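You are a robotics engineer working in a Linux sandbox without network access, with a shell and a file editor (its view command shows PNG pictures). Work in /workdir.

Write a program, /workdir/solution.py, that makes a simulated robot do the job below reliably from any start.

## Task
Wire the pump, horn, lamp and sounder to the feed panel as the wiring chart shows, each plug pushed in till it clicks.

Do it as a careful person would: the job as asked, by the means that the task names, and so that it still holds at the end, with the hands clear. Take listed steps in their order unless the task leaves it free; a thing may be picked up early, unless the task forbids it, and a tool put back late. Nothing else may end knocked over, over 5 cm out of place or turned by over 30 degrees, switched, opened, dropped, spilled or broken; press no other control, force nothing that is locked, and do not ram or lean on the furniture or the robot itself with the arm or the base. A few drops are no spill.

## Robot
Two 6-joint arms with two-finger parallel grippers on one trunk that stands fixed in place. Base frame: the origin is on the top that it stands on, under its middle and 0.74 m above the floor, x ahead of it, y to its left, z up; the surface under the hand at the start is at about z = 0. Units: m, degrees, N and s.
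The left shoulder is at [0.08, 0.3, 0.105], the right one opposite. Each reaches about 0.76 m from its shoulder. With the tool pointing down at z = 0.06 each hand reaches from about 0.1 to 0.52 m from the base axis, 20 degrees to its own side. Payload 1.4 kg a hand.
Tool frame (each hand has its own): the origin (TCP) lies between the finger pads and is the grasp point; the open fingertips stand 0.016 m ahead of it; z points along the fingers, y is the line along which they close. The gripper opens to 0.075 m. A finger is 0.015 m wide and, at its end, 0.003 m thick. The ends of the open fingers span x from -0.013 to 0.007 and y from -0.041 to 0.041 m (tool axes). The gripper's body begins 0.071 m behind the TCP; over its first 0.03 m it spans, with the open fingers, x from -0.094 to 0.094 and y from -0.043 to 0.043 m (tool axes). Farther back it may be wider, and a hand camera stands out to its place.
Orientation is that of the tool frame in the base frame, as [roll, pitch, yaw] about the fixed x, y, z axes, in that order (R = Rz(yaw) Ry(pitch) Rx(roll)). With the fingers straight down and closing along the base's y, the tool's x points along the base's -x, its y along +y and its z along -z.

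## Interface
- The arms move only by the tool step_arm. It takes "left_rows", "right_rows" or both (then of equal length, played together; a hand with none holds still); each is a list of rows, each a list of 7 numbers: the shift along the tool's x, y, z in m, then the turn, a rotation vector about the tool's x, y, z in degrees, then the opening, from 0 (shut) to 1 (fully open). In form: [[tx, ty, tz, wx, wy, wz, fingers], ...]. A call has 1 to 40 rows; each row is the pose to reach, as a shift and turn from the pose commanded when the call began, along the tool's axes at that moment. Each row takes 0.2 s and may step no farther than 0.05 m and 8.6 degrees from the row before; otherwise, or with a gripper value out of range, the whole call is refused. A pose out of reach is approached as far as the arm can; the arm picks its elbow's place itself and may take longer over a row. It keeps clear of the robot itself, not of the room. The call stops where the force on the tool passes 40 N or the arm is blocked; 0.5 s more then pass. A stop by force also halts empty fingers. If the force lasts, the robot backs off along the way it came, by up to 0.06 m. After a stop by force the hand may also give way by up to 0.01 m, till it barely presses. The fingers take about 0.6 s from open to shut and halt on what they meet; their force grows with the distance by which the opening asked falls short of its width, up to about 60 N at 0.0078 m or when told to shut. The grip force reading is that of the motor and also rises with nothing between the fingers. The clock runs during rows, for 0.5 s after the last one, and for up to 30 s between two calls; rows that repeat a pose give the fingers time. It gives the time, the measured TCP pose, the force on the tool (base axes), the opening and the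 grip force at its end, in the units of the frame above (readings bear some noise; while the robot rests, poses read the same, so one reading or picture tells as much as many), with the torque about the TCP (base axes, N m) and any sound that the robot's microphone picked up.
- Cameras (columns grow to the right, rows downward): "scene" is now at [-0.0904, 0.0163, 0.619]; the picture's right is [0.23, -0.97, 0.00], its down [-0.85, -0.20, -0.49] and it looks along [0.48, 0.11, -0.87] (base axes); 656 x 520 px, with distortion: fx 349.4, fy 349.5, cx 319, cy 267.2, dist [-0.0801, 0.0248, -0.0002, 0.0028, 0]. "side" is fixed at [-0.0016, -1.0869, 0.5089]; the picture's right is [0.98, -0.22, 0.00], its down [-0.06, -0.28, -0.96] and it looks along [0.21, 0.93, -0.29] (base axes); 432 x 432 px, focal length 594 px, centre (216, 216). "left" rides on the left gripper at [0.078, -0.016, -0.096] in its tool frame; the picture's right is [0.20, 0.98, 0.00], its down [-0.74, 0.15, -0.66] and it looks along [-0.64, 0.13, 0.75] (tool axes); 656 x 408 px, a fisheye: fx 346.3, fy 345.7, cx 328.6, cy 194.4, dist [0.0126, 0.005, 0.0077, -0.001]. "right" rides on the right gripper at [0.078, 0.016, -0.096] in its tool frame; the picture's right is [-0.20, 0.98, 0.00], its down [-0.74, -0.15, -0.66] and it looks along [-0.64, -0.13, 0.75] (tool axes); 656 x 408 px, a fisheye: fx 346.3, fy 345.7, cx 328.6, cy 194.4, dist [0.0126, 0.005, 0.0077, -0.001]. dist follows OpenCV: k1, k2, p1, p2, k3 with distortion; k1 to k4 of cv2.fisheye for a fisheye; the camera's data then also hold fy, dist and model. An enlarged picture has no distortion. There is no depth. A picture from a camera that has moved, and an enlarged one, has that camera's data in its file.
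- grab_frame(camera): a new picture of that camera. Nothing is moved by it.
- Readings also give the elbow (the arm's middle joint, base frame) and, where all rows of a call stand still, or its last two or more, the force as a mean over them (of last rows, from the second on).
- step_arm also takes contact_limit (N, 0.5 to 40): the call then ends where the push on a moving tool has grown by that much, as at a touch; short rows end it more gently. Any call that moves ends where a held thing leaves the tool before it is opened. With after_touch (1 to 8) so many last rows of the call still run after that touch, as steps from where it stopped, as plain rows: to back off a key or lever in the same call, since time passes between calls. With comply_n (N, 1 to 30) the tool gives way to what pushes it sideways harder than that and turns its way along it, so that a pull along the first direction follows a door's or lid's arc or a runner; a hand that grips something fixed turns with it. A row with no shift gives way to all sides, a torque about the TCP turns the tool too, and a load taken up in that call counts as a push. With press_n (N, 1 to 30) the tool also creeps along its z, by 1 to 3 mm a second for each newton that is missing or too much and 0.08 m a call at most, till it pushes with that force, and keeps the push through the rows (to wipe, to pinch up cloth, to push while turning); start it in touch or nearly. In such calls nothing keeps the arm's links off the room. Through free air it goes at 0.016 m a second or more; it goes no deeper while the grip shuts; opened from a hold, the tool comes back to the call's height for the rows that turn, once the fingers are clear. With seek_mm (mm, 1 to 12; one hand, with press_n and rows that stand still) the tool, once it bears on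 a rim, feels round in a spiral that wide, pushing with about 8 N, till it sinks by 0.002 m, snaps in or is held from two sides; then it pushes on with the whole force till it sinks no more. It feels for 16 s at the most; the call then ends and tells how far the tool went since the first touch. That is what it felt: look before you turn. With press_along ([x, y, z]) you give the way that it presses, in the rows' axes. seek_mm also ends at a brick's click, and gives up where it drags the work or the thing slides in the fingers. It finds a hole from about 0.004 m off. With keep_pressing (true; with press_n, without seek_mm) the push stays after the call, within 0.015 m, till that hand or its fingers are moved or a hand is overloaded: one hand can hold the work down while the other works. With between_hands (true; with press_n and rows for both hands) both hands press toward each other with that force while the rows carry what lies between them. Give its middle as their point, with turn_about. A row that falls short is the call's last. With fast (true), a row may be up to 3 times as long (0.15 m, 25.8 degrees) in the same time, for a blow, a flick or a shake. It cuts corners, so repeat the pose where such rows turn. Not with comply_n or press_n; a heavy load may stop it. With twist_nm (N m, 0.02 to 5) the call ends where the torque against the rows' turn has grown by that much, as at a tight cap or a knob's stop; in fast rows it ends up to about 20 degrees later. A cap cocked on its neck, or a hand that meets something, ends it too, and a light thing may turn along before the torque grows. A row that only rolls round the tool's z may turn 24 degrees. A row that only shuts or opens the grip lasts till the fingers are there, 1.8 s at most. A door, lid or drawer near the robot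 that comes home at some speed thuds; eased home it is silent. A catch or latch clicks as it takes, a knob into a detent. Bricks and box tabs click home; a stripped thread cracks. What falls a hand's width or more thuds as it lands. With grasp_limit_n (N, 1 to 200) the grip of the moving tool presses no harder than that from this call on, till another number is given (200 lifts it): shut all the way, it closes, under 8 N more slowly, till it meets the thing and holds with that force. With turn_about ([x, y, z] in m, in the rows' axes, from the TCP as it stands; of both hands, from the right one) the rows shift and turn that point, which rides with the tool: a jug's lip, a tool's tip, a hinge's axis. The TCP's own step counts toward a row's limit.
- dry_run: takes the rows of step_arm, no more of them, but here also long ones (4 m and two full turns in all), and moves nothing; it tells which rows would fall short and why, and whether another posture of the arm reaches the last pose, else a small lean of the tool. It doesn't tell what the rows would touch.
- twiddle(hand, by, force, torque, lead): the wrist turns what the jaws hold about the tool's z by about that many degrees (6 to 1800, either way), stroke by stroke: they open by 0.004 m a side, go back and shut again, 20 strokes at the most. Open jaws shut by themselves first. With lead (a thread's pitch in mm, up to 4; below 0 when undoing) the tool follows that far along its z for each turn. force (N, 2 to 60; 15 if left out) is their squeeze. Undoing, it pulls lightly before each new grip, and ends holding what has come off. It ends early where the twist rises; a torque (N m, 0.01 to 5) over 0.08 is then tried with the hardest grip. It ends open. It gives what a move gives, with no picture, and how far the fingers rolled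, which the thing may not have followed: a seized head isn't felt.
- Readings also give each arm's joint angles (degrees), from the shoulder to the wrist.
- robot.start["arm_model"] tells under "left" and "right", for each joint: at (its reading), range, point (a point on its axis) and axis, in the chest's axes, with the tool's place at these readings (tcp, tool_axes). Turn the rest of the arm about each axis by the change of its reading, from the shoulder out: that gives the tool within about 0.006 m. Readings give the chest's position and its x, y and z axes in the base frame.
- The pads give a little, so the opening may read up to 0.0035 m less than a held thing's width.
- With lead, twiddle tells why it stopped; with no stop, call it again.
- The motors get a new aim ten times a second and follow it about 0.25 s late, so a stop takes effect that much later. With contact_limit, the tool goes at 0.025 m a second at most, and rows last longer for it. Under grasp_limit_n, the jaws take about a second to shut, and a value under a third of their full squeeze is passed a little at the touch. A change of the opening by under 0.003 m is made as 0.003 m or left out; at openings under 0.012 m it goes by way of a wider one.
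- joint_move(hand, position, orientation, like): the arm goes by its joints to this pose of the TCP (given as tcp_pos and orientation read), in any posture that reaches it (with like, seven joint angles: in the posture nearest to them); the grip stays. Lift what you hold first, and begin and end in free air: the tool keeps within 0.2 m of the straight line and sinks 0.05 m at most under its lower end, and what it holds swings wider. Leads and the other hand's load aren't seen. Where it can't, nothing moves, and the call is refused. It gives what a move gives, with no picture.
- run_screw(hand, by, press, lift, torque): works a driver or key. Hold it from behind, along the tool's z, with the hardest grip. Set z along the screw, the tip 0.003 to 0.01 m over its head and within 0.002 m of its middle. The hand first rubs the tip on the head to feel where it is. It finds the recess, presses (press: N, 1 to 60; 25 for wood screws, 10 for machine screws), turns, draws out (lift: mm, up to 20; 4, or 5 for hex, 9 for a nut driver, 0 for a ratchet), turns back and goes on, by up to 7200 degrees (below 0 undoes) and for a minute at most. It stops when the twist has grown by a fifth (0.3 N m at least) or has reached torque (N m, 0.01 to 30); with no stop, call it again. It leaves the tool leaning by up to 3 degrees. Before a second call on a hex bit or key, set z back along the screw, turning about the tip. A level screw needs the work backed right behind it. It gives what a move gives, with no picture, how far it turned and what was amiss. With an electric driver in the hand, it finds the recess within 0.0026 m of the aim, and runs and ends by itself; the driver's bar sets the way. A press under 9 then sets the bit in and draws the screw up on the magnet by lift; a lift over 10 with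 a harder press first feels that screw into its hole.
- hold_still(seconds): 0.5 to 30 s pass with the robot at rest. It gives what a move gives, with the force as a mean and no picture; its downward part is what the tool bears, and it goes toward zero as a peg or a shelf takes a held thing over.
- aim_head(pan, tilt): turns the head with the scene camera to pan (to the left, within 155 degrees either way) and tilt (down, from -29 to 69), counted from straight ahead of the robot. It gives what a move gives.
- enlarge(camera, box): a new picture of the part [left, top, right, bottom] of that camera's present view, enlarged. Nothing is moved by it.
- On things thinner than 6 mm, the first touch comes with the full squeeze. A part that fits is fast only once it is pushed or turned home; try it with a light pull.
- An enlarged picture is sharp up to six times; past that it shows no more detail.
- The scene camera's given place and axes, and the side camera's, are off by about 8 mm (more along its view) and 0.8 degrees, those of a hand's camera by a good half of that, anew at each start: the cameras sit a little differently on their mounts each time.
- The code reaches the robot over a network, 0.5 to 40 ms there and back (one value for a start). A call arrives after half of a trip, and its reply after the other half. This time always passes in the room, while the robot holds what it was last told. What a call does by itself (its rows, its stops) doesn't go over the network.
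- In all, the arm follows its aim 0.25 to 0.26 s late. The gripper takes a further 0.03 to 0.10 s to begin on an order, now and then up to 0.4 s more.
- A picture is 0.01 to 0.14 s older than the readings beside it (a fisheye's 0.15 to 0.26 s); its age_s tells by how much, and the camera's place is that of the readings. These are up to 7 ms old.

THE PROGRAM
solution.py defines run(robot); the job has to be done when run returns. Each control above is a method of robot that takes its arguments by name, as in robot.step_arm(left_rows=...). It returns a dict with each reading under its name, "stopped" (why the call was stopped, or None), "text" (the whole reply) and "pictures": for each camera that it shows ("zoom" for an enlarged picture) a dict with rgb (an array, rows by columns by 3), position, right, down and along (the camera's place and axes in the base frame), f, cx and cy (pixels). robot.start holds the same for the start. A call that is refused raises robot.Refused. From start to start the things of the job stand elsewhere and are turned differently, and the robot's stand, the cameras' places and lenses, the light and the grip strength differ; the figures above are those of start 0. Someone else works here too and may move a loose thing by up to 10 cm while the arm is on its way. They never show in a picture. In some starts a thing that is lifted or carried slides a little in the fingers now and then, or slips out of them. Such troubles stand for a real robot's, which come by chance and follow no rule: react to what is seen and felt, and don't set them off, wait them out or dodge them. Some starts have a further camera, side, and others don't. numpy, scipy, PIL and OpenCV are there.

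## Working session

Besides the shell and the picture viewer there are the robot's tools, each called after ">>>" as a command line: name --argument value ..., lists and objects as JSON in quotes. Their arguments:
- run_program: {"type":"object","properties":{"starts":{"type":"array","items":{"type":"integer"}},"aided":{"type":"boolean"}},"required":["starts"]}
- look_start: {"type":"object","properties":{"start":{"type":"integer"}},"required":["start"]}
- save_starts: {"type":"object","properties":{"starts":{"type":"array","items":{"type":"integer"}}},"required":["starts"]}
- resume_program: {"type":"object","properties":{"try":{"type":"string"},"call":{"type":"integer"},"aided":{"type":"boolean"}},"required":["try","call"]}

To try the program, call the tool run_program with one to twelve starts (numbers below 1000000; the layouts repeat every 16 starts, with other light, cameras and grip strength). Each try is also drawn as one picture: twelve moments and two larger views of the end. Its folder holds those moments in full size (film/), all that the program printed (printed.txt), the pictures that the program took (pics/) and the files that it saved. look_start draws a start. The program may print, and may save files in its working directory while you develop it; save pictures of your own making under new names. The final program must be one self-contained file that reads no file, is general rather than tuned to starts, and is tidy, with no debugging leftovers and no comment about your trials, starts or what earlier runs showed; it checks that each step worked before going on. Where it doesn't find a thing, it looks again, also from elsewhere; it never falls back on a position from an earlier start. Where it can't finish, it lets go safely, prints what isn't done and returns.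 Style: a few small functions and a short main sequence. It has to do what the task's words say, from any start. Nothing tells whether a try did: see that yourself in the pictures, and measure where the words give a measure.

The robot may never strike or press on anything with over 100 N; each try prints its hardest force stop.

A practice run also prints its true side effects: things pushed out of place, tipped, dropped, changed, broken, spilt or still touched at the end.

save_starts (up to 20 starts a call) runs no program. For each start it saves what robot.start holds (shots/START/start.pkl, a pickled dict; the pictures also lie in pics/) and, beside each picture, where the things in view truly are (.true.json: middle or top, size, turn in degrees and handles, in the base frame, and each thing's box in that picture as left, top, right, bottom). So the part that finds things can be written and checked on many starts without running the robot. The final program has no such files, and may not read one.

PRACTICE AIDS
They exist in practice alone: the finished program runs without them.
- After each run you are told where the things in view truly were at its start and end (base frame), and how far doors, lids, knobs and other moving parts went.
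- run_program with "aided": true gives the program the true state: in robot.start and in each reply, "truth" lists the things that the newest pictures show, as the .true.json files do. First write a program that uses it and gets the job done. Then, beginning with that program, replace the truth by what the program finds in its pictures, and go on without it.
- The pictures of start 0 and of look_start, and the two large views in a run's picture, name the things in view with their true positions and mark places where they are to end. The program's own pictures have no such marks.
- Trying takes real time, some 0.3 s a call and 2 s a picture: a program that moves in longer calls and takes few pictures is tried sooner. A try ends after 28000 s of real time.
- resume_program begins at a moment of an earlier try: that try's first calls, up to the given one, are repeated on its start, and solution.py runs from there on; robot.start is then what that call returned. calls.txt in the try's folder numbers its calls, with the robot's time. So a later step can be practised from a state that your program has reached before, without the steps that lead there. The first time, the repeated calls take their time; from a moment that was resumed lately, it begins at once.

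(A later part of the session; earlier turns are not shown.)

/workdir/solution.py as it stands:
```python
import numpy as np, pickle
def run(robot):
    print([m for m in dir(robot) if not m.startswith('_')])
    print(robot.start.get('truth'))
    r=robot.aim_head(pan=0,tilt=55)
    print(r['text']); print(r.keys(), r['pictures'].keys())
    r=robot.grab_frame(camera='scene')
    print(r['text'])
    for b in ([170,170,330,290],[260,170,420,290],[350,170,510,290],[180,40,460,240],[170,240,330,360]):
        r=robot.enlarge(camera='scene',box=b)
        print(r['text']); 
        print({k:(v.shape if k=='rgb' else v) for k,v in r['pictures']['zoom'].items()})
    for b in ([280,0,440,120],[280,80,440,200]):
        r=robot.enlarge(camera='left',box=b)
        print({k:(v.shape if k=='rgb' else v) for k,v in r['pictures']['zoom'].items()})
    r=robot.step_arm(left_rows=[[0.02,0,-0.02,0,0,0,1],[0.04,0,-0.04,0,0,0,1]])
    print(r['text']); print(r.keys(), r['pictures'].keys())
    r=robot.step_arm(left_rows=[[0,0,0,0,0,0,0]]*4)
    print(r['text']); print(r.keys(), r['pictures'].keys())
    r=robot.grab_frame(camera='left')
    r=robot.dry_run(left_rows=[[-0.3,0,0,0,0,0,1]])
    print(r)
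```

```bash
cd /workdir/runs/003_start0; ls . pics film; cut -c1-700 printed.txt | grep -v "^left_\|^right_\|^chest" | head -60; cat calls.txt | cut -c1-200
```

```text
.:
calls.txt
film
film.png
pics
printed.txt
solution.py

film:
00_0s.png
01_0s.png
02_0s.png
03_1s.png
04_1s.png
05_1s.png
06_1s.png
07_1s.png
08_1s.png
09_5s.png
10_5s.png
11_5s.png

pics:
000_left.json
000_left.png
000_right.json
000_right.png
000_scene.json
000_scene.png
000_side.json
000_side.png
002_scene.json
002_scene.png
003_zoom.json
003_zoom.png
004_zoom.json
004_zoom.png
005_zoom.json
005_zoom.png
006_zoom.json
006_zoom.png
007_zoom.json
007_zoom.png
008_zoom.json
008_zoom.png
009_zoom.json
009_zoom.png
012_left.json
012_left.png
['Refused', 'start']
[{'name': 'orange lead', 'centre': [0.323, 0.043, 0.003], 'corners': [[0.294, -0.177, 0.008], [0.294, -0.177, 0.008], [0.352, 0.263, 0.008], [0.352, 0.263, 0.008]], 'top_z': 0.008}, {'name': 'orange plug', 'centre': [0.355, 0.285, 0.008], 'size': [0.015, 0.015, 0.05], 'yaw': -8.0, 'tilt': 90, 'foot_top_z': [0.0, 0.015]}, {'name': 'orange plug', 'centre': [0.291, -0.2, 0.008], 'size': [0.015, 0.015, 0.05], 'yaw': 173.0, 'tilt': 90, 'foot_top_z': [0.0, 0.015]}, {'name': 'grey lead', 'centre': [0.177, 0.077, 0.003], 'corners': [[0.183, 0.299, 0.008], [0.171, -0.145, 0.008], [0.171, -0.145, 0.008], [0.183, 0.299, 0.008]], 'top_z': 0.008}, {'name': 'grey plug', 'centre': [0.183, 0.322, 0.008], 's
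time_s: 1.2
head pan, tilt: [0.1, 55.0]
dict_keys(['stopped', 'text', 'time_s', 'left_tcp_pos', 'left_orientation', 'left_contact_force', 'left_wrist_torque', 'left_finger_gap', 'left_gripper_force', 'left_joint angles', 'left_elbow', 'right_tcp_pos', 'right_orientation', 'right_contact_force', 'right_wrist_torque', 'right_finger_gap', 'right_gripper_force', 'right_joint angles', 'right_elbow', 'chest position', 'chest axes', 'head pan, tilt', 'truth', 'pictures']) dict_keys([])
taken
4.01 times; it has an f, cx and cy of its own
{'position': array([-8.19e-02,  1.00e-04,  6.26e-01]), 'right': array([ 0.0015, -1.    ,  0.    ]), 'down': array([-0.8196, -0.0012, -0.573 ]), 'along': array([ 0.573 ,  0.0009, -0.8196]), 'f': 1400.1, 'cx': 611.7, 'cy': 412.9, 'age_s': 0.024, 'rgb': (521, 656, 3)}
4.06 times; it has an f, cx and cy of its own
{'position': array([-8.19e-02,  1.00e-04,  6.26e-01]), 'right': array([ 0.0015, -1.    ,  0.    ]), 'down': array([-0.8196, -0.0012, -0.573 ]), 'along': array([ 0.573 ,  0.0009, -0.8196]), 'f': 1418.6, 'cx': 242.1, 'cy': 413.1, 'age_s': 0.041, 'rgb': (521, 656, 3)}
3.99 times; it has an f, cx and cy of its own
{'position': array([-8.19e-02,  1.00e-04,  6.26e-01]), 'right': array([ 0.0015, -1.    ,  0.    ]), 'down': array([-0.8196, -0.0012, -0.573 ]), 'along': array([ 0.573 ,  0.0009, -0.8196]), 'f': 1394.8, 'cx': -124.0, 'cy': 412.6, 'age_s': 0.025, 'rgb': (521, 656, 3)}
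2.25 times; it has an f, cx and cy of its own
{'position': array([-8.19e-02,  1.00e-04,  6.26e-01]), 'right': array([ 0.0015, -1.    ,  0.    ]), 'down': array([-0.8196, -0.0012, -0.573 ]), 'along': array([ 0.573 ,  0.0009, -0.8196]), 'f': 785.4, 'cx': 327.9, 'cy': 557.6, 'age_s': 0.031, 'rgb': (521, 656, 3)}
4.01 times; it has an f, cx and cy of its own
{'position': array([-8.19e-02,  1.00e-04,  6.26e-01]), 'right': array([ 0.0015, -1.    ,  0.    ]), 'down': array([-0.8196, -0.0012, -0.573 ]), 'along': array([ 5.730e-01,  8.000e-04, -8.196e-01]), 'f': 1400.8, 'cx': 611.7, 'cy': 125.6, 'age_s': 0.048, 'rgb': (521, 656, 3)}
{'position': array([0.3213, 0.2813, 0.2249]), 'right': array([-0.2099,  0.9777, -0.0087]), 'down': array([0.7312, 0.1629, 0.6624]), 'along': array([ 0.6491,  0.1327, -0.7491]), 'f': 1238.1, 'cx': 194.5, 'cy': 866.3, 'age_s': 0.244, 'rgb': (656, 656, 3)}
{'position': array([0.3213, 0.2813, 0.2249]), 'right': array([-0.2099,  0.9777, -0.0087]), 'down': array([0.7312, 0.1629, 0.6624]), 'along': array([ 0.6491,  0.1327, -0.7491]), 'f': 1333.6, 'cx': 195.3, 'cy': 553.3, 'age_s': 0.238, 'rgb': (656, 656, 3)}
time_s: 2.6
left joints allow a turn about the tool's z of: [120.0, -120.0]
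head pan, tilt: [0.1, 55.0]
dict_keys(['stopped', 'text', 'time_s', 'left_tcp_pos', 'left_orientation', 'left_contact_force', 'left_wrist_torque', 'left_finger_gap', 'left_gripper_force', 'left_joint angles', 'left_elbow', 'right_tcp_pos', 'right_orientation', 'right_contact_force', 'right_wrist_torque', 'right_finger_gap', 'right_gripper_force', 'right_joint angles', 'right_elbow', "left joints allow a turn about the tool's z of", 'chest position', 'chest axes', 'head pan, tilt', 'truth', 'pictures']) dict_keys([])
time_s: 4.5
left joints allow a turn about the tool's z of: [120.0, -120.0]
head pan, tilt: [0.1, 55.0]
dict_keys(['stopped', 'text', 'time_s', 'left_tcp_pos', 'left_orientation', 'left_contact_force', 'left_mean force', 'left_wrist_torque', 'left_finger_gap', 'left_gripper_force', 'left_joint angles', 'left_elbow', 'right_tcp_pos', 'right_orientation', 'right_contact_force', 'right_mean force', 'right_wrist_torque', 'right_finger_gap', 'right_gripper_force', 'right_joint angles', 'right_elbow', "left joints allow a turn about the tool's z of", 'chest position', 'chest axes', 'head pan, tilt', 'truth', 'pictures']) dict_keys([])
{'stopped': None, 'text': 'left hand would fall short: row 1 (row 1: joint 4 at its end (1 is at the shoulder); short by 0.288 m and 0.0 degrees; no clear posture reaches the last pose from here)', 'left hand would fall short': 'row 1 (row 1: joint 4 at its end (1 is at the shoulder); short by 0.288 m and 0.0 degrees; no clear posture reaches the last pose from here)', 'truth': [{'name': 'orange lead', 'centre': [0.323, 0.043, 0.003], 'corners': [[0.294, -0.177, 0.008], [0.294, -0.177, 0.008], [0.352, 0.263, 0.008], [0.352, 0.263, 0.008]], 'top_z': 0.008}, {'name': 'orange plug', 'centre': [0.355, 0.285, 0.008], 'size': [0.015, 0.015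, 0.05], 'yaw': -8.0, 'tilt': 90, 'foot_top_z': [0.0, 0.015
1 1.2 s aim_head
2 1.3 s grab_frame
3 1.3 s enlarge
4 1.4 s enlarge
5 1.4 s enlarge
6 1.4 s enlarge
7 1.5 s enlarge
8 1.6 s enlarge
9 1.6 s enlarge
10 2.6 s step_arm
11 4.5 s step_arm
12 4.6 s grab_frame
13 4.6 s dry_run
```

View /workdir/runs/003_start0/film.png

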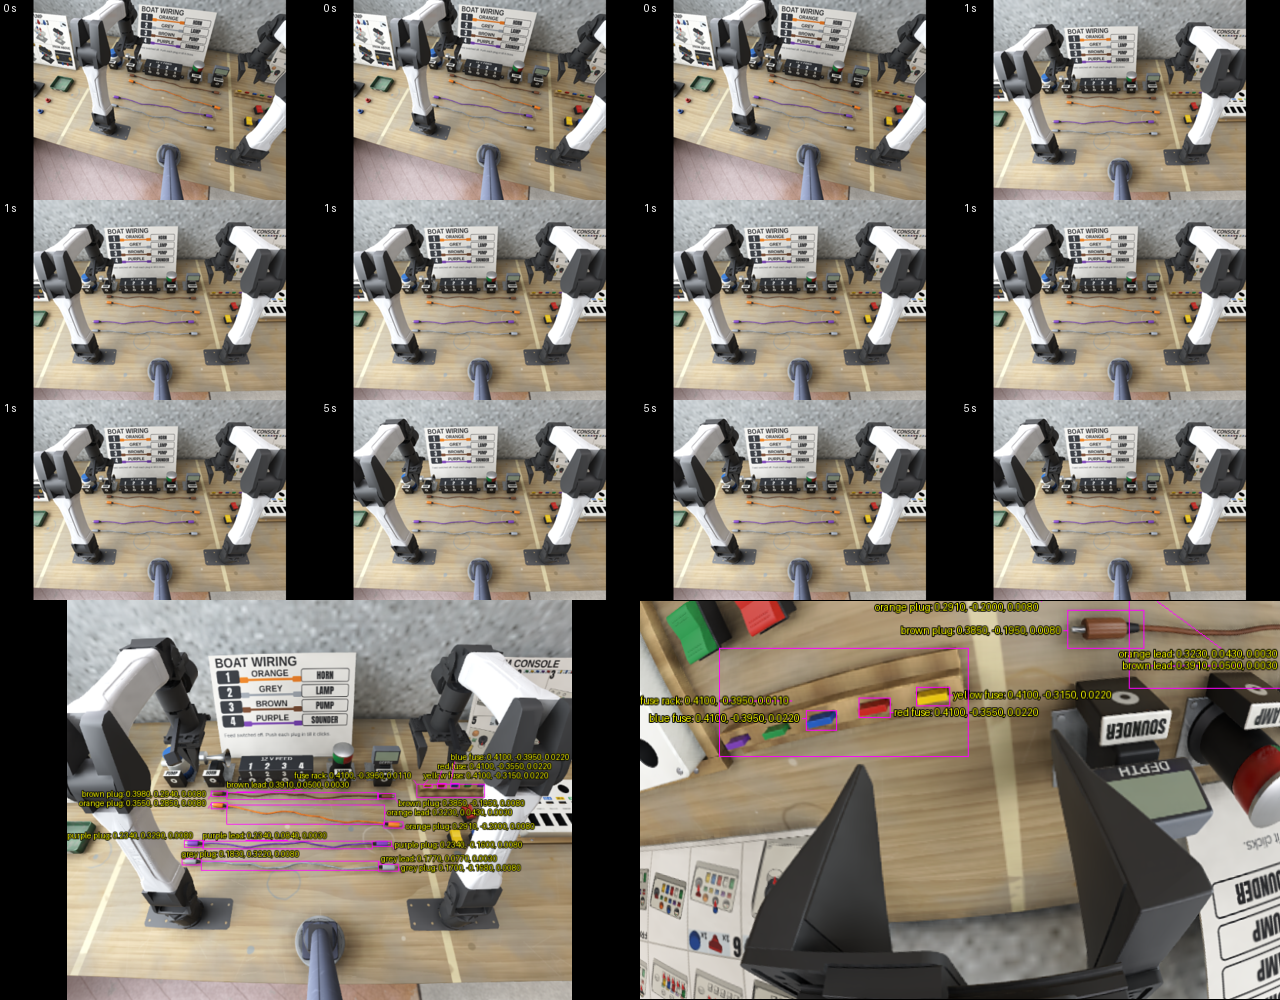

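```bash
cd /workdir; cat > mont.py <<'E'
import sys
from PIL import Image, ImageDraw
def mont(files,out,cols=2,scale=1.0):
    ims=[Image.open(f).convert('RGB') for f in files]
    w=int(max(i.width for i in ims)*scale); h=int(max(i.height for i in ims)*scale)
    M=Image.new('RGB',(w*cols,h*((len(ims)+cols-1)//cols)))
    for k,i in enumerate(ims):
        i=i.resize((int(i.width*scale),int(i.height*scale)),Image.LANCZOS)
        ImageDraw.Draw(i).text((3,3),'/'.join(files[k].split('/')[-1:]),fill=(255,0,0))
        M.paste(i,((k%cols)*w,(k//cols)*h))
    M.save(out)
if __name__=='__main__':
    mont(sys.argv[4:],sys.argv[1],int(sys.argv[2]),float(sys.argv[3]))
E
P=runs/003_start0/pics; python3 mont.py pics/a.png 2 1 $P/003_zoom.png $P/004_zoom.png $P/005_zoom.png $P/006_zoom.png;  python3 mont.py pics/b.png 2 1 $P/008_zoom.png $P/009_zoom.png $P/012_left.png $P/007_zoom.png; grep "^left_\|^right_tcp" runs/003_start0/printed.txt
```

```text
left_tcp_pos: [0.3999, 0.2963, 0.13]
left_orientation: [-179.5, 0.5, -179.7]
left_contact_force: [0.9, 0.1, -0.7]
left_wrist_torque: [0.03, 0.02, 0.01]
left_finger_gap: 0.0751
left_gripper_force: 0.1
left_joint angles: [0.3, 24.8, 0.0, 73.0, 81.6, 89.5, 0.7]
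left_elbow: [0.191, 0.2991, 0.3449]
right_tcp_pos: [0.3995, -0.297, 0.1305]
left_tcp_pos: [0.3621, 0.2965, 0.1668]
left_orientation: [-179.5, 1.0, -179.7]
left_contact_force: [4.6, -0.2, 2.7]
left_wrist_torque: [0.02, -0.06, -0.01]
left_finger_gap: 0.0751
left_gripper_force: 0.0
left_joint angles: [0.3, 16.4, 0.0, 76.0, 86.5, 89.5, 0.7]
left_elbow: [0.1549, 0.299, 0.358]
right_tcp_pos: [0.3995, -0.2969, 0.1305]
left_tcp_pos: [0.3593, 0.2968, 0.167]
left_orientation: [-179.5, 0.6, -179.6]
left_contact_force: [2.1, 0.2, 0.1]
left_mean force: [3.73, -0.21, 0.8]
left_wrist_torque: [-0.01, -0.01, 0.03]
left_finger_gap: 0.0
left_gripper_force: 43.9
left_joint angles: [0.3, 16.2, 0.0, 76.4, 86.9, 89.5, 0.6]
left_elbow: [0.154, 0.3002, 0.3591]
right_tcp_pos: [0.3995, -0.297, 0.1305]
```

View /workdir/pics/a.png

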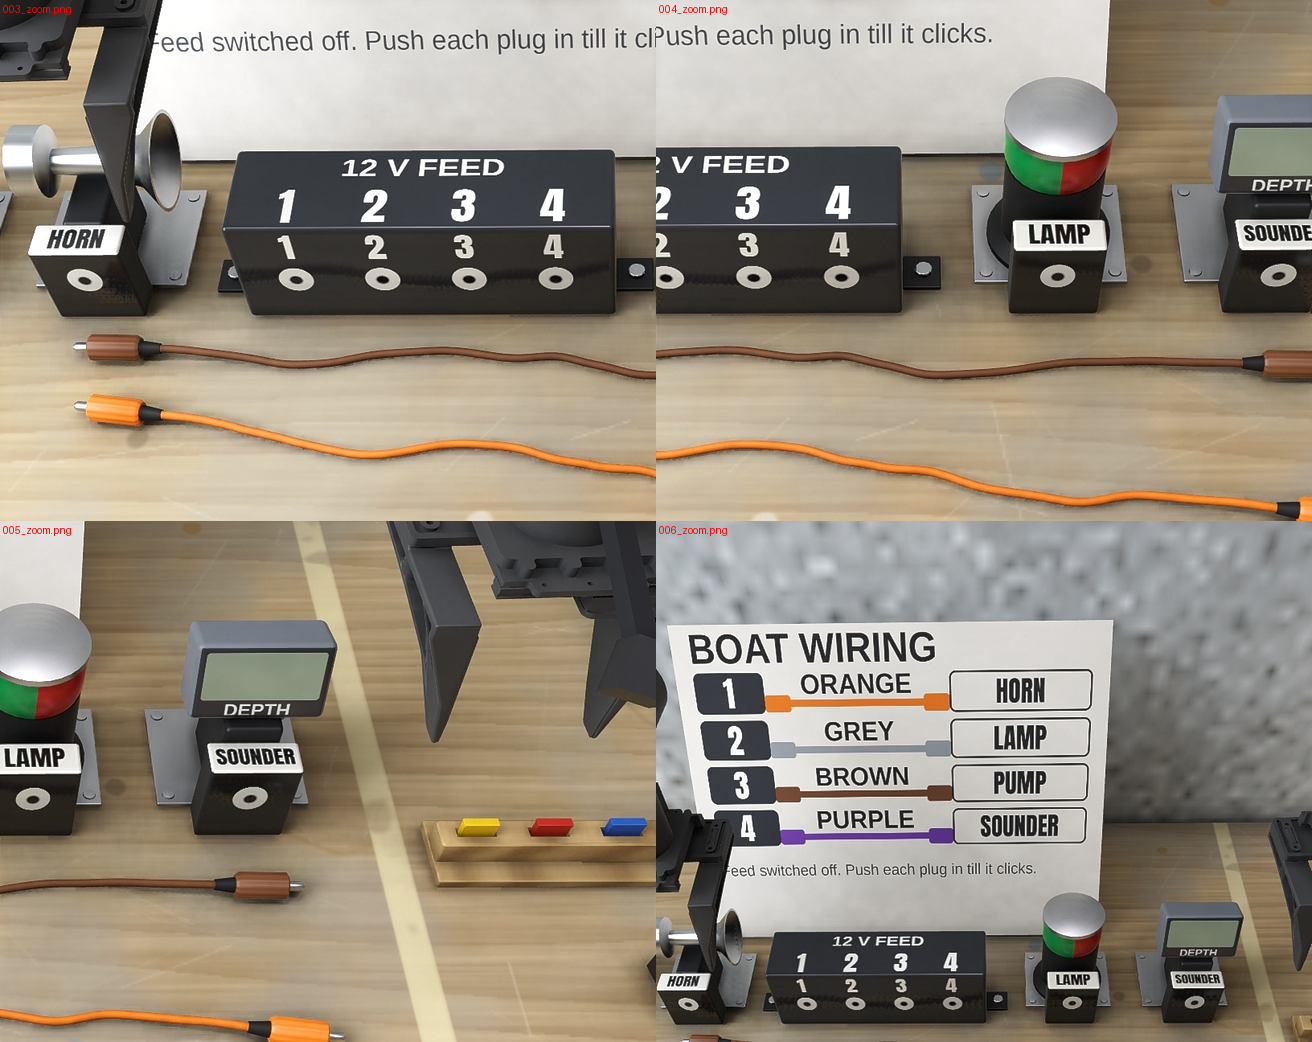

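View /workdir/pics/b.png

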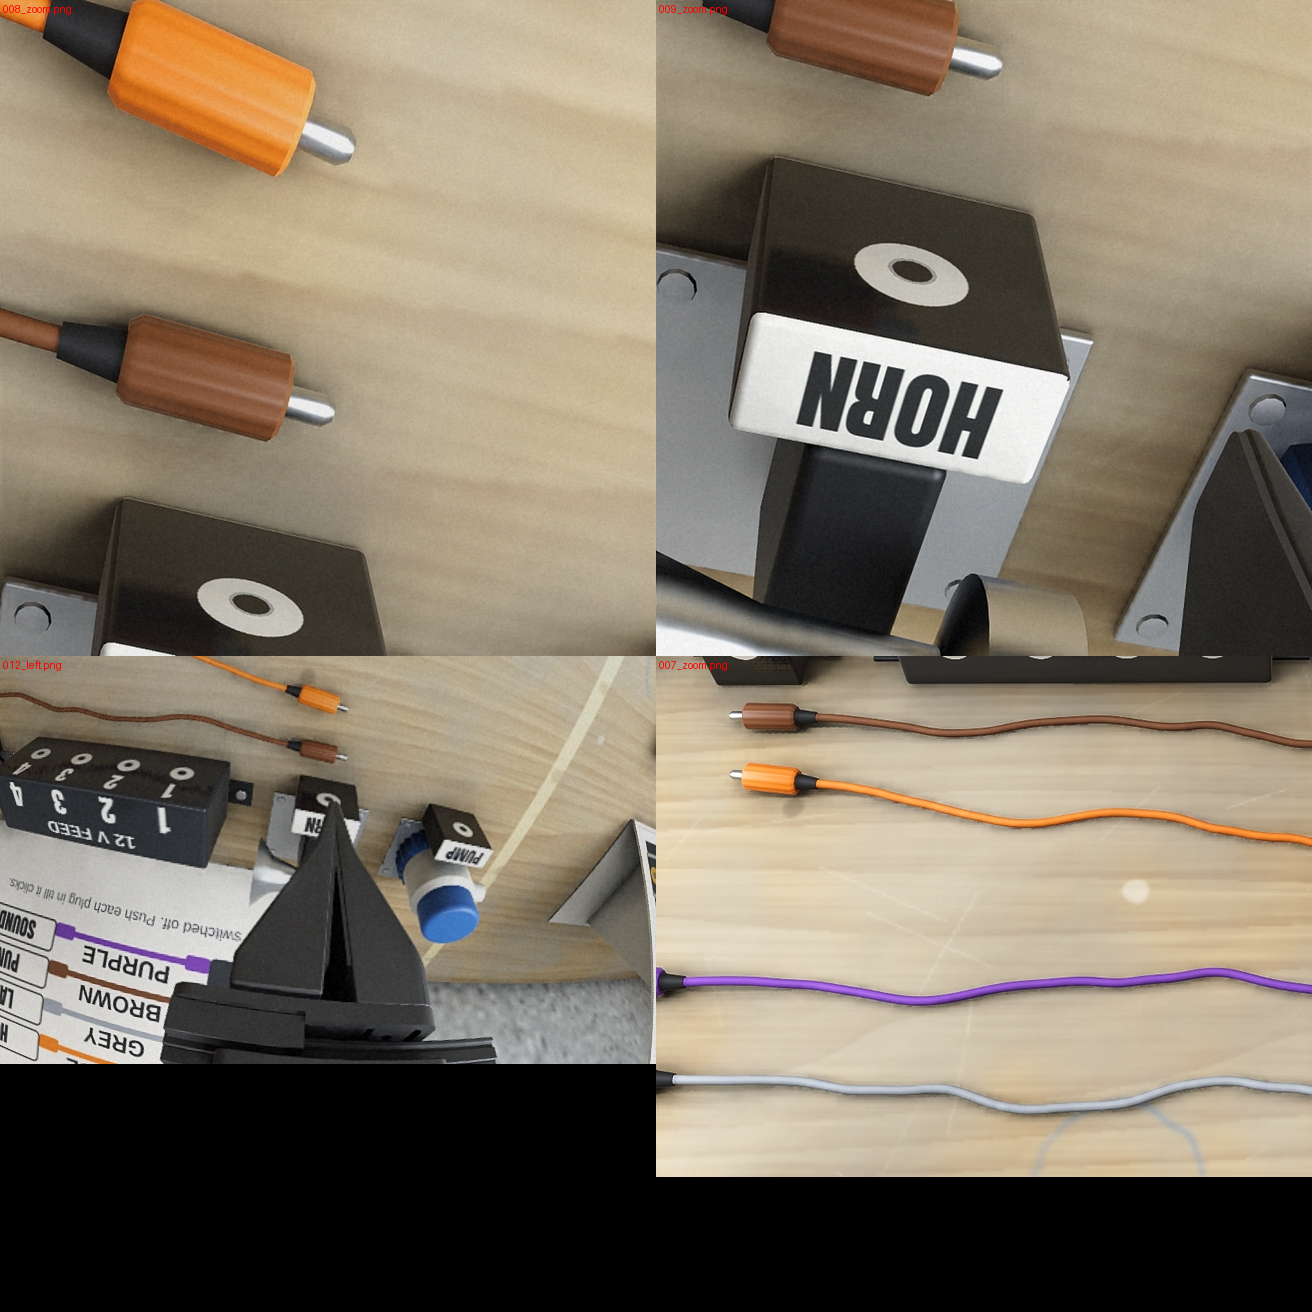

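```bash
cd /workdir
cat > lib.py <<'E'
import numpy as np, cv2, json, pickle
from PIL import Image
from scipy.spatial.transform import Rotation as Rot
from scipy.optimize import least_squares
np.set_printoptions(precision=4,suppress=True,linewidth=160)
def load(path):
    d=json.load(open(path.replace('.png','.json')))
    d={k:(np.array(v) if isinstance(v,list) else v) for k,v in d.items()}
    d['rgb']=np.array(Image.open(path).convert('RGB'))
    return d
def axes(p): 
    return Rot.from_matrix(np.column_stack([p['right'],p['down'],p['along']])).as_matrix()
def K(p): return np.array([[p['f'],0,p['cx']],[0,p.get('fy',p['f']),p['cy']],[0,0,1.]])
def proj(p,X):
    X=np.atleast_2d(X).astype(float); c=(X-p['position'])@axes(p)
    m=p.get('model')
    if m=='fisheye': return cv2.fisheye.projectPoints(c[:,None],np.zeros(3),np.zeros(3),K(p),np.array(p['dist'],float))[0][:,0]
    return cv2.projectPoints(c,np.zeros(3),np.zeros(3),K(p),np.array(p['dist'],float) if m else None)[0][:,0]
def ray(p,uv):
    uv=np.atleast_2d(uv).astype(float)[:,None]; m=p.get('model')
    if m=='fisheye': n=cv2.fisheye.undistortPoints(uv,K(p),np.array(p['dist'],float))[:,0]
    else: n=cv2.undistortPoints(uv,K(p),np.array(p['dist'],float) if m else None)[:,0]
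    d=np.c_[n,np.ones(len(n))]@axes(p).T
    return d/np.linalg.norm(d,axis=1,keepdims=True)
def hit(p,uv,ax,val):
    d=ray(p,uv); return p['position']+d*((val-p['position'][ax])/d[:,ax])[:,None]
E
python3 - <<'E'
from lib import *
P='runs/003_start0/pics/'
a=load(P+'003_zoom.png'); b=load(P+'004_zoom.png'); c=load(P+'005_zoom.png')
print('brown plug',hit(a,[[73,346],[87,346],[140,348],[162,350]],2,0.0075))
print('orange plug',hit(a,[[73,406],[87,407],[140,412],[162,416]],2,0.0075))
print('brown R',hit(c,[[215,884-521],[236,885-521],[290,886-521],[304,887-521]],2,0.0075))
f=hit(a,[[240,313],[612,313],[62,316],[149,315]],2,0); print('feed/horn bottom',f)
x=f[0,0]
print('rings',hit(a,[[84,280],[296,279],[383,279],[469,279],[556,279],[538,279],[574,279]],0,x))
print('tops',hit(a,[[224,228],[615,227],[29,255],[120,255]],0,x))
print('lamp',hit(b,[[1057-656,276],[1012-656,250],[1106-656,250]],0,x),hit(b,[[1010-656,312],[1099-656,312]],2,0))
print('snd',hit(c,[[249,798-521],[207,772-521],[301,772-521]],0,x))
print('feed back',hit(a,[[237,152],[614,151]],2,0.064))
print('lamp plate',hit(b,[[973-656,282],[1127-656,282],[979-656,186]],2,0.002))
print('chart base',hit(b,[[1100-656,157]],2,0))
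E
```

```text
brown plug [[0.3956 0.3012 0.0075]
 [0.3956 0.2934 0.0075]
 [0.3942 0.2636 0.0075]
 [0.3928 0.2511 0.0075]]
orange plug [[0.3546 0.2921 0.0075]
 [0.354  0.2844 0.0075]
 [0.3507 0.2551 0.0075]
 [0.3481 0.2428 0.0075]]
brown R [[ 0.3844 -0.1873  0.0075]
 [ 0.3837 -0.1988  0.0075]
 [ 0.383  -0.2287  0.0075]
 [ 0.3824 -0.2363  0.0075]]
feed/horn bottom [[0.4254 0.2143 0.    ]
 [0.4257 0.0007 0.    ]
 [0.4231 0.316  0.    ]
 [0.4239 0.2663 0.    ]]
rings [[0.4254 0.295  0.029 ]
 [0.4254 0.1766 0.03  ]
 [0.4254 0.1281 0.0301]
 [0.4254 0.0803 0.0302]
 [0.4254 0.0319 0.0303]
 [0.4254 0.0419 0.0303]
 [0.4254 0.0218 0.0303]]
tops [[ 0.4254  0.2072  0.0717]
 [ 0.4254 -0.0009  0.0728]
 [ 0.4254  0.3185  0.0499]
 [ 0.4254  0.2688  0.05  ]]
lamp [[ 0.4254 -0.0862  0.0317]
 [ 0.4254 -0.0602  0.053 ]
 [ 0.4254 -0.1105  0.0531]] [[ 0.4257 -0.0625  0.    ]
 [ 0.4258 -0.113   0.    ]]
snd [[ 0.4254 -0.2069  0.0326]
 [ 0.4254 -0.1793  0.0542]
 [ 0.4254 -0.2304  0.0543]]
feed back [[ 0.49    0.212   0.064 ]
 [ 0.4911 -0.0003  0.064 ]]
lamp plate [[ 0.4462 -0.0421  0.002 ]
 [ 0.4463 -0.1304  0.002 ]
 [ 0.5219 -0.0479  0.002 ]]
chart base [[ 0.5485 -0.1233  0.    ]]
```

```bash
cd /workdir; cat >> lib.py <<'E'
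class Kin:
    def __init__(s,m,chest):
        keep=[0,1,3,4,5,6]
        s.at=np.radians(m['at'])[keep]; s.rng=np.radians(m['range'])[keep]
        s.pt=np.array(m['point'])[keep]+chest; s.ax=np.array(m['axis'])[keep]; s.ax/=np.linalg.norm(s.ax,axis=1)[:,None]
        s.tcp=np.array(m['tcp'])+chest; s.R=Rot.from_matrix(np.array(m['tool_axes']).T).as_matrix()
    def fk(s,q):
        R=np.eye(3); t=np.zeros(3); J=[]; 
        for a,p,d in zip(s.ax,s.pt,q-s.at):
            J.append((R@a,R@p+t))
            r=cv2.Rodrigues(a*d)[0]; t=t+R@(p-r@p); R=R@r
        P=R@s.tcp+t
        return P,R@s.R,np.array([np.r_[np.cross(a,P-p),a] for a,p in J]).T
    def ik(s,P,R,q=None):
        if q is None:
            q=s.at.copy(); q[0]=np.arctan2(P[1]-s.pt[0][1],P[0]-s.pt[0][0])*s.ax[0][2]
        for i in range(60):
            p,r,J=s.fk(q); e=np.r_[P-p,cv2.Rodrigues(R@r.T)[0][:,0]]
            if np.abs(e).max()<1e-4: break
            W=np.diag([1,1,1,.2,.2,.2]); A=W@J
            dq=np.linalg.solve(A.T@A+1e-4*np.eye(6),A.T@W@e)
            q=q+dq/max(1,np.abs(dq).max()/0.4)
            q[2]=np.clip(q[2],0.03,np.radians(175))
        margin=np.degrees(np.minimum(q-s.rng[:,0],s.rng[:,1]-q))
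        return q,(margin if np.abs(e).max()<1e-3 else -99+0*margin)
def toolR(yaw,tilt=0,roll=0):
    "yaw: heading of pin; tilt: fingers lean forward; roll about pin axis"
    return (Rot.from_euler('z',yaw,degrees=True)*Rot.from_euler('x',roll,degrees=True)*Rot.from_euler('y',-tilt,degrees=True)).as_matrix()@np.diag([-1.,1,-1])
E
python3 - <<'E'
from lib import *
d=pickle.load(open('shots/0/start.pkl','rb'))
k=Kin(d['arm_model']['left'],np.array(d['chest position']))
print(k.fk(np.radians([0.3,16.2,76.4,86.9,89.5,0.6]))[0], toolR(0,20)[:,2])
np.set_printoptions(precision=0)
for tilt in (0,10,20,30):
  for x in (0.41,0.31):
    print('tilt',tilt,'x',x)
    for y in np.arange(0.45,-0.21,-0.1):
        q,m=k.ik(np.array([x,y,0.031]),toolR(0,tilt))
        q2,m2=k.ik(np.array([x,y,0.031]),toolR(0,tilt,-20))
        print('  y %.2f'%y,np.degrees(q),'%.0f'%m.min(),'  roll-20',np.degrees(q2),'%.0f'%m2.min())
E
```

```text
[0.3592 0.2963 0.1665] [ 0.342   0.     -0.9397]
tilt 0 x 0.41
  y 0.45 [-21.  36.  79.  65.  90. -21.] 23   roll-20 [-28.  45.  66.  79.  72. -29.] 9
  y 0.35 [-7. 30. 88. 62. 90. -7.] 26   roll-20 [-15.  35.  83.  68.  71. -16.] 20
  y 0.25 [ 7. 30. 88. 62. 90.  7.] 26   roll-20 [-1. 30. 90. 60. 70. -1.] 28
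  y 0.15 [21. 36. 79. 65. 90. 21.] 23   roll-20 [13. 31. 89. 55. 71. 14.] 33
  y 0.05 [32. 47. 59. 74. 90. 32.] 14   roll-20 [26. 37. 79. 55. 72. 28.] 33
  y -0.05 [42. 63. 31. 84. 90. 42.] -99   roll-20 [37. 50. 56. 61. 74. 38.] 27
  y -0.15 [49. 67. 27. 82. 90. 49.] -99   roll-20 [45. 66. 28. 70. 76. 47.] -99
tilt 0 x 0.31
  y 0.45 [-27.  16. 108.  56.  90. -27.] 32   roll-20 [-35.  26.  97.  69.  74. -37.] 19
  y 0.35 [-10.  10. 116.  54.  90. -10.] 34   roll-20 [-20.  15. 111.  60.  71. -21.] 28
  y 0.25 [ 10.  10. 116.  54.  90.  10.] 34   roll-20 [ -1.  10. 118.  52.  70.  -1.] 36
  y 0.15 [ 27.  16. 108.  56.  90.  27.] 32   roll-20 [ 18.  11. 117.  46.  71.  19.] 42
  y 0.05 [40. 28. 92. 61. 90. 40.] 27   roll-20 [ 33.  18. 108.  43.  73.  35.] 45
  y -0.05 [50. 45. 64. 71. 90. 50.] 17   roll-20 [45. 31. 90. 45. 76. 47.] 43
  y -0.15 [57. 62. 33. 82. 90. 57.] -99   roll-20 [53. 49. 60. 55. 78. 55.] 33
tilt 10 x 0.41
  y 0.45 [-22.  27.  92.  52.  86. -22.] 36   roll-20 [-30.  36.  80.  65.  68. -28.] 23
  y 0.35 [ -8.  21. 100.  49.  89.  -8.] 39   roll-20 [-17.  26.  96.  54.  68. -14.] 34
  y 0.25 [  8.  21. 100.  49.  91.   8.] 39   roll-20 [ -1.  21. 103.  46.  70.   2.] 42
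  y 0.15 [22. 27. 92. 52. 94. 22.] 36   roll-20 [ 14.  22. 102.  41.  73.  18.] 47
  y 0.05 [34. 38. 75. 59. 96. 34.] 29   roll-20 [28. 29. 92. 41. 77. 32.] 47
  y -0.05 [44. 59. 37. 77. 97. 43.] 11   roll-20 [39. 41. 73. 46. 81. 42.] 42
  y -0.15 [51. 65. 29. 76. 98. 51.] -99   roll-20 [47. 65. 29. 65. 84. 50.] 23
tilt 10 x 0.31
  y 0.45 [-30.   8. 117.  46.  85. -29.] 42   roll-20 [-38.  19. 105.  60.  68. -37.] 28
  y 0.35 [-11.   0. 125.  45.  88. -11.] 43   roll-20 [-22.   7. 120.  51.  68. -20.] 37
  y 0.25 [ 11.   0. 125.  45.  92.  11.] 43   roll-20 [ -2.   0. 128.  42.  70.   2.] 46
  y 0.15 [ 30.   8. 117.  46.  95.  29.] 42   roll-20 [ 19.   2. 126.  35.  75.  23.] 49
  y 0.05 [ 43.  21. 100.  51.  97.  43.] 37   roll-20 [ 36.  11. 117.  32.  80.  39.] 56
  y -0.05 [53. 38. 75. 62. 98. 52.] 26   roll-20 [48. 24. 99. 35. 84. 51.] 53
  y -0.15 [60. 74.  8. 93. 99. 59.] -99   roll-20 [56. 42. 72. 45. 87. 58.] 43
tilt 20 x 0.41
  y 0.45 [-24.  19. 104.  39.  82. -23.] 49   roll-20 [-32.  28.  93.  52.  63. -27.] 36
  y 0.35 [ -9.  13. 112.  35.  87.  -8.] 53   roll-20 [-18.  17. 108.  40.  66. -11.] 48
  y 0.25 [  8.  13. 112.  35.  93.   8.] 53   roll-20 [ -2.  13. 115.  32.  71.   6.] 56
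  y 0.15 [ 24.  19. 104.  39.  98.  23.] 49   roll-20 [ 15.  14. 113.  27.  77.  22.] 61
  y 0.05 [ 37.  30.  88.  46. 102.  35.] 42   roll-20 [ 30.  21. 104.  27.  84.  35.] 61
  y -0.05 [ 46.  47.  59.  60. 104.  45.] 28   roll-20 [41. 34. 86. 33. 89. 45.] 55
  y -0.15 [ 53.  63.  31.  70. 106.  51.] -99   roll-20 [49. 52. 54. 46. 93. 52.] 42
tilt 20 x 0.31
  y 0.45 [-33.   1. 125.  37.  79. -31.] 50   roll-20 [-42.  13. 114.  51.  62. -37.] 37
  y 0.35 [-12.  -9. 134.  35.  86. -11.] 41   roll-20 [-25.  -1. 129.  41.  64. -19.] 46
  y 0.25 [ 12.  -9. 134.  35.  94.  11.] 41   roll-20 [ -2.  -9. 137.  31.  70.   5.] 38
  y 0.15 [ 33.   1. 125.  37. 101.  31.] 50   roll-20 [ 21.  -6. 136.  24.  80.  27.] 39
  y 0.05 [ 47.  15. 109.  42. 104.  45.] 46   roll-20 [ 39.   5. 125.  22.  88.  43.] 50
  y -0.05 [ 56.  32.  84.  52. 107.  55.] 36   roll-20 [ 51.  19. 107.  26.  94.  54.] 62
  y -0.15 [ 62.  58.  38.  74. 108.  61.] 14   roll-20 [59. 37. 81. 36. 97. 61.] 52
tilt 30 x 0.41
  y 0.45 [-26.  12. 115.  25.  77. -23.] 60   roll-20 [-34.  21. 105.  37.  58. -24.] 51
  y 0.35 [ -9.   5. 124.  22.  85.  -8.] 51   roll-20 [-19.  10. 120.  26.  64.  -8.] 55
  y 0.25 [  9.   5. 124.  22.  95.   8.] 51   roll-20 [ -1.   5. 126.  17.  72.   9.] 49
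  y 0.15 [ 26.  12. 115.  25. 103.  23.] 60   roll-20 [ 17.   7. 124.  13.  82.  25.] 51
  y 0.05 [ 39.  24.  99.  33. 108.  35.] 55   roll-20 [ 32.  16. 114.  14.  91.  37.] 61
  y -0.05 [ 49.  40.  73.  46. 112.  45.] 42   roll-20 [44. 28. 96. 21. 98. 47.] 67
  y -0.15 [ 56.  76.   6.  80. 114.  52.] -99   roll-20 [ 52.  45.  68.  33. 102.  54.] 55
tilt 30 x 0.31
  y 0.45 [-36.  -6. 134.  27.  73. -32.] 41   roll-20 [-45.   7. 122.  41.  56. -37.] 47
  y 0.35 [-14. -17. 143.  25.  83. -12.] 32   roll-20 [-28.  -9. 139.  30.  60. -17.] 36
  y 0.25 [ 14. -17. 143.  25.  97.  12.] 32   roll-20 [ -2. -18. 147.  21.  72.   9.] 28
  y 0.15 [ 36.  -6. 134.  27. 107.  32.] 41   roll-20 [ 24. -14. 144.  14.  86.  31.] 31
  y 0.05 [ 51.  10. 117.  33. 113.  47.] 55   roll-20 [ 43.  -0. 133.  13.  97.  46.] 42
  y -0.05 [ 60.  28.  92.  44. 116.  56.] 44   roll-20 [ 55.  15. 114.  17. 104.  56.] 61
  y -0.15 [ 66.  51.  53.  62. 117.  62.] 26   roll-20 [ 62.  33.  88.  28. 108.  63.] 55
```

```bash
cd /workdir; cat > base.py <<'E'
import numpy as np, cv2, pickle, json
from scipy.spatial.transform import Rotation as Rot
np.set_printoptions(precision=4,suppress=True,linewidth=160)
def toolR(yaw,tilt=0,roll=0):
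    return (Rot.from_euler('z',yaw,degrees=True)*Rot.from_euler('x',roll,degrees=True)*Rot.from_euler('y',-tilt,degrees=True)).as_matrix()@np.diag([-1.,1,-1])
class Hand:
    def __init__(s,robot,name):
        s.robot=robot; s.name=name; s.r=robot.start; s.grip=min(1,s.r[name+'_finger_gap']/0.075)
    def get(s,k): return np.array(s.r[s.name+'_'+k])
    @property
    def P(s): return s.get('tcp_pos')
    @property
    def R(s): return Rot.from_euler('xyz',s.get('orientation'),degrees=True).as_matrix()
    def step(s,rows,**kw):
        s.r=s.robot.step_arm(**{s.name+'_rows':[[float(v) for v in r] for r in rows]},**kw)
        if s.r['stopped']: print('STOP',s.r['stopped'])
        return s.r
    def move(s,P,R=None,speed=0.035,hold=0,**kw):
        R0=s.R; R=R0 if R is None else R
        d=R0.T@(np.array(P)-s.P); w=Rot.from_matrix(R0.T@R).as_rotvec(degrees=True)
        n=int(max(1,np.ceil(np.linalg.norm(d)/speed),np.ceil(np.linalg.norm(w)/8)))
        rows=[[*(d*(i+1)/n),*(w*(i+1)/n),s.grip] for i in range(n)]
        return s.step(rows+[rows[-1]]*hold,**kw)
    def jaws(s,g,**kw):
        s.grip=g; return s.step([[0]*6+[g]],**kw)
    def err(s,P,R): return 1000*(s.P-P), Rot.from_matrix(s.R@R.T).as_rotvec(degrees=True)
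E
cat > mk.sh <<'E'
#!/bin/bash
cat base.py $1 > solution.py
E
chmod +x mk.sh
cat > e1.py <<'E'
def run(robot):
    log=[]
    robot.aim_head(pan=0,tilt=55)
    for name,sg in (('left',1),('right',-1)):
        h=Hand(robot,name)
        h.move(h.P+[-0.08,0,0.03])
        poses=[((0.33,0.33,0.10),0,20),((0.33,0.2,0.10),0,20),((0.33,0.05,0.10),0,20),((0.38,0.12,0.06),0,20),((0.25,0.12,0.10),0,0),((0.25,0.12,0.15),0,30),((0.3,0.28,0.12),45,20),((0.3,0.28,0.10),90,20),((0.25,0.33,0.10),90,0),((0.3,0.2,0.12),-45,20),((0.33,0.33,0.10),0,20)]
        if sg<0: poses=[((0.33,-0.2,0.10),0,20),((0.33,-0.1,0.10),0,20),((0.33,0.05,0.10),0,20),((0.38,-0.06,0.06),0,20),((0.25,-0.1,0.10),0,0),((0.25,-0.0,0.15),0,30),((0.3,-0.15,0.12),-45,20),((0.3,-0.15,0.10),-80,20),((0.25,-0.2,0.10),-80,0),((0.3,-0.1,0.12),45,20),((0.33,-0.2,0.10),0,20)]
        for P,yaw,tilt in poses:
            R=toolR(yaw,tilt)
            h.move(P,R,hold=2); print(name,P,yaw,tilt,*h.err(P,R),h.get('contact_force'))
            h.move(P,R,hold=2); print('      2nd',*h.err(P,R),h.get('contact_force'))
            h.r=robot.hold_still(seconds=1);  print('      wait',*h.err(P,R),h.get('contact_force'))
            g=robot.grab_frame(camera=name)
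            log.append((name,{k:v for k,v in h.r.items() if k!='pictures'},g['pictures'][name]))
            if yaw*sg>=80 and tilt==20 or P[2]<0.07:
                robot.grab_frame(camera='scene'); robot.grab_frame(camera='side')
        h.move((0.15,sg*0.5,0.22),toolR(sg*70,0))
    g=robot.grab_frame(camera='scene')
    for b in ([100,170,320,345],[300,170,520,345]):
        g=robot.enlarge(camera='scene',box=b)
    pickle.dump(log,open('log.pkl','wb'))
E
./mk.sh e1.py
```

```text
(no output)
```

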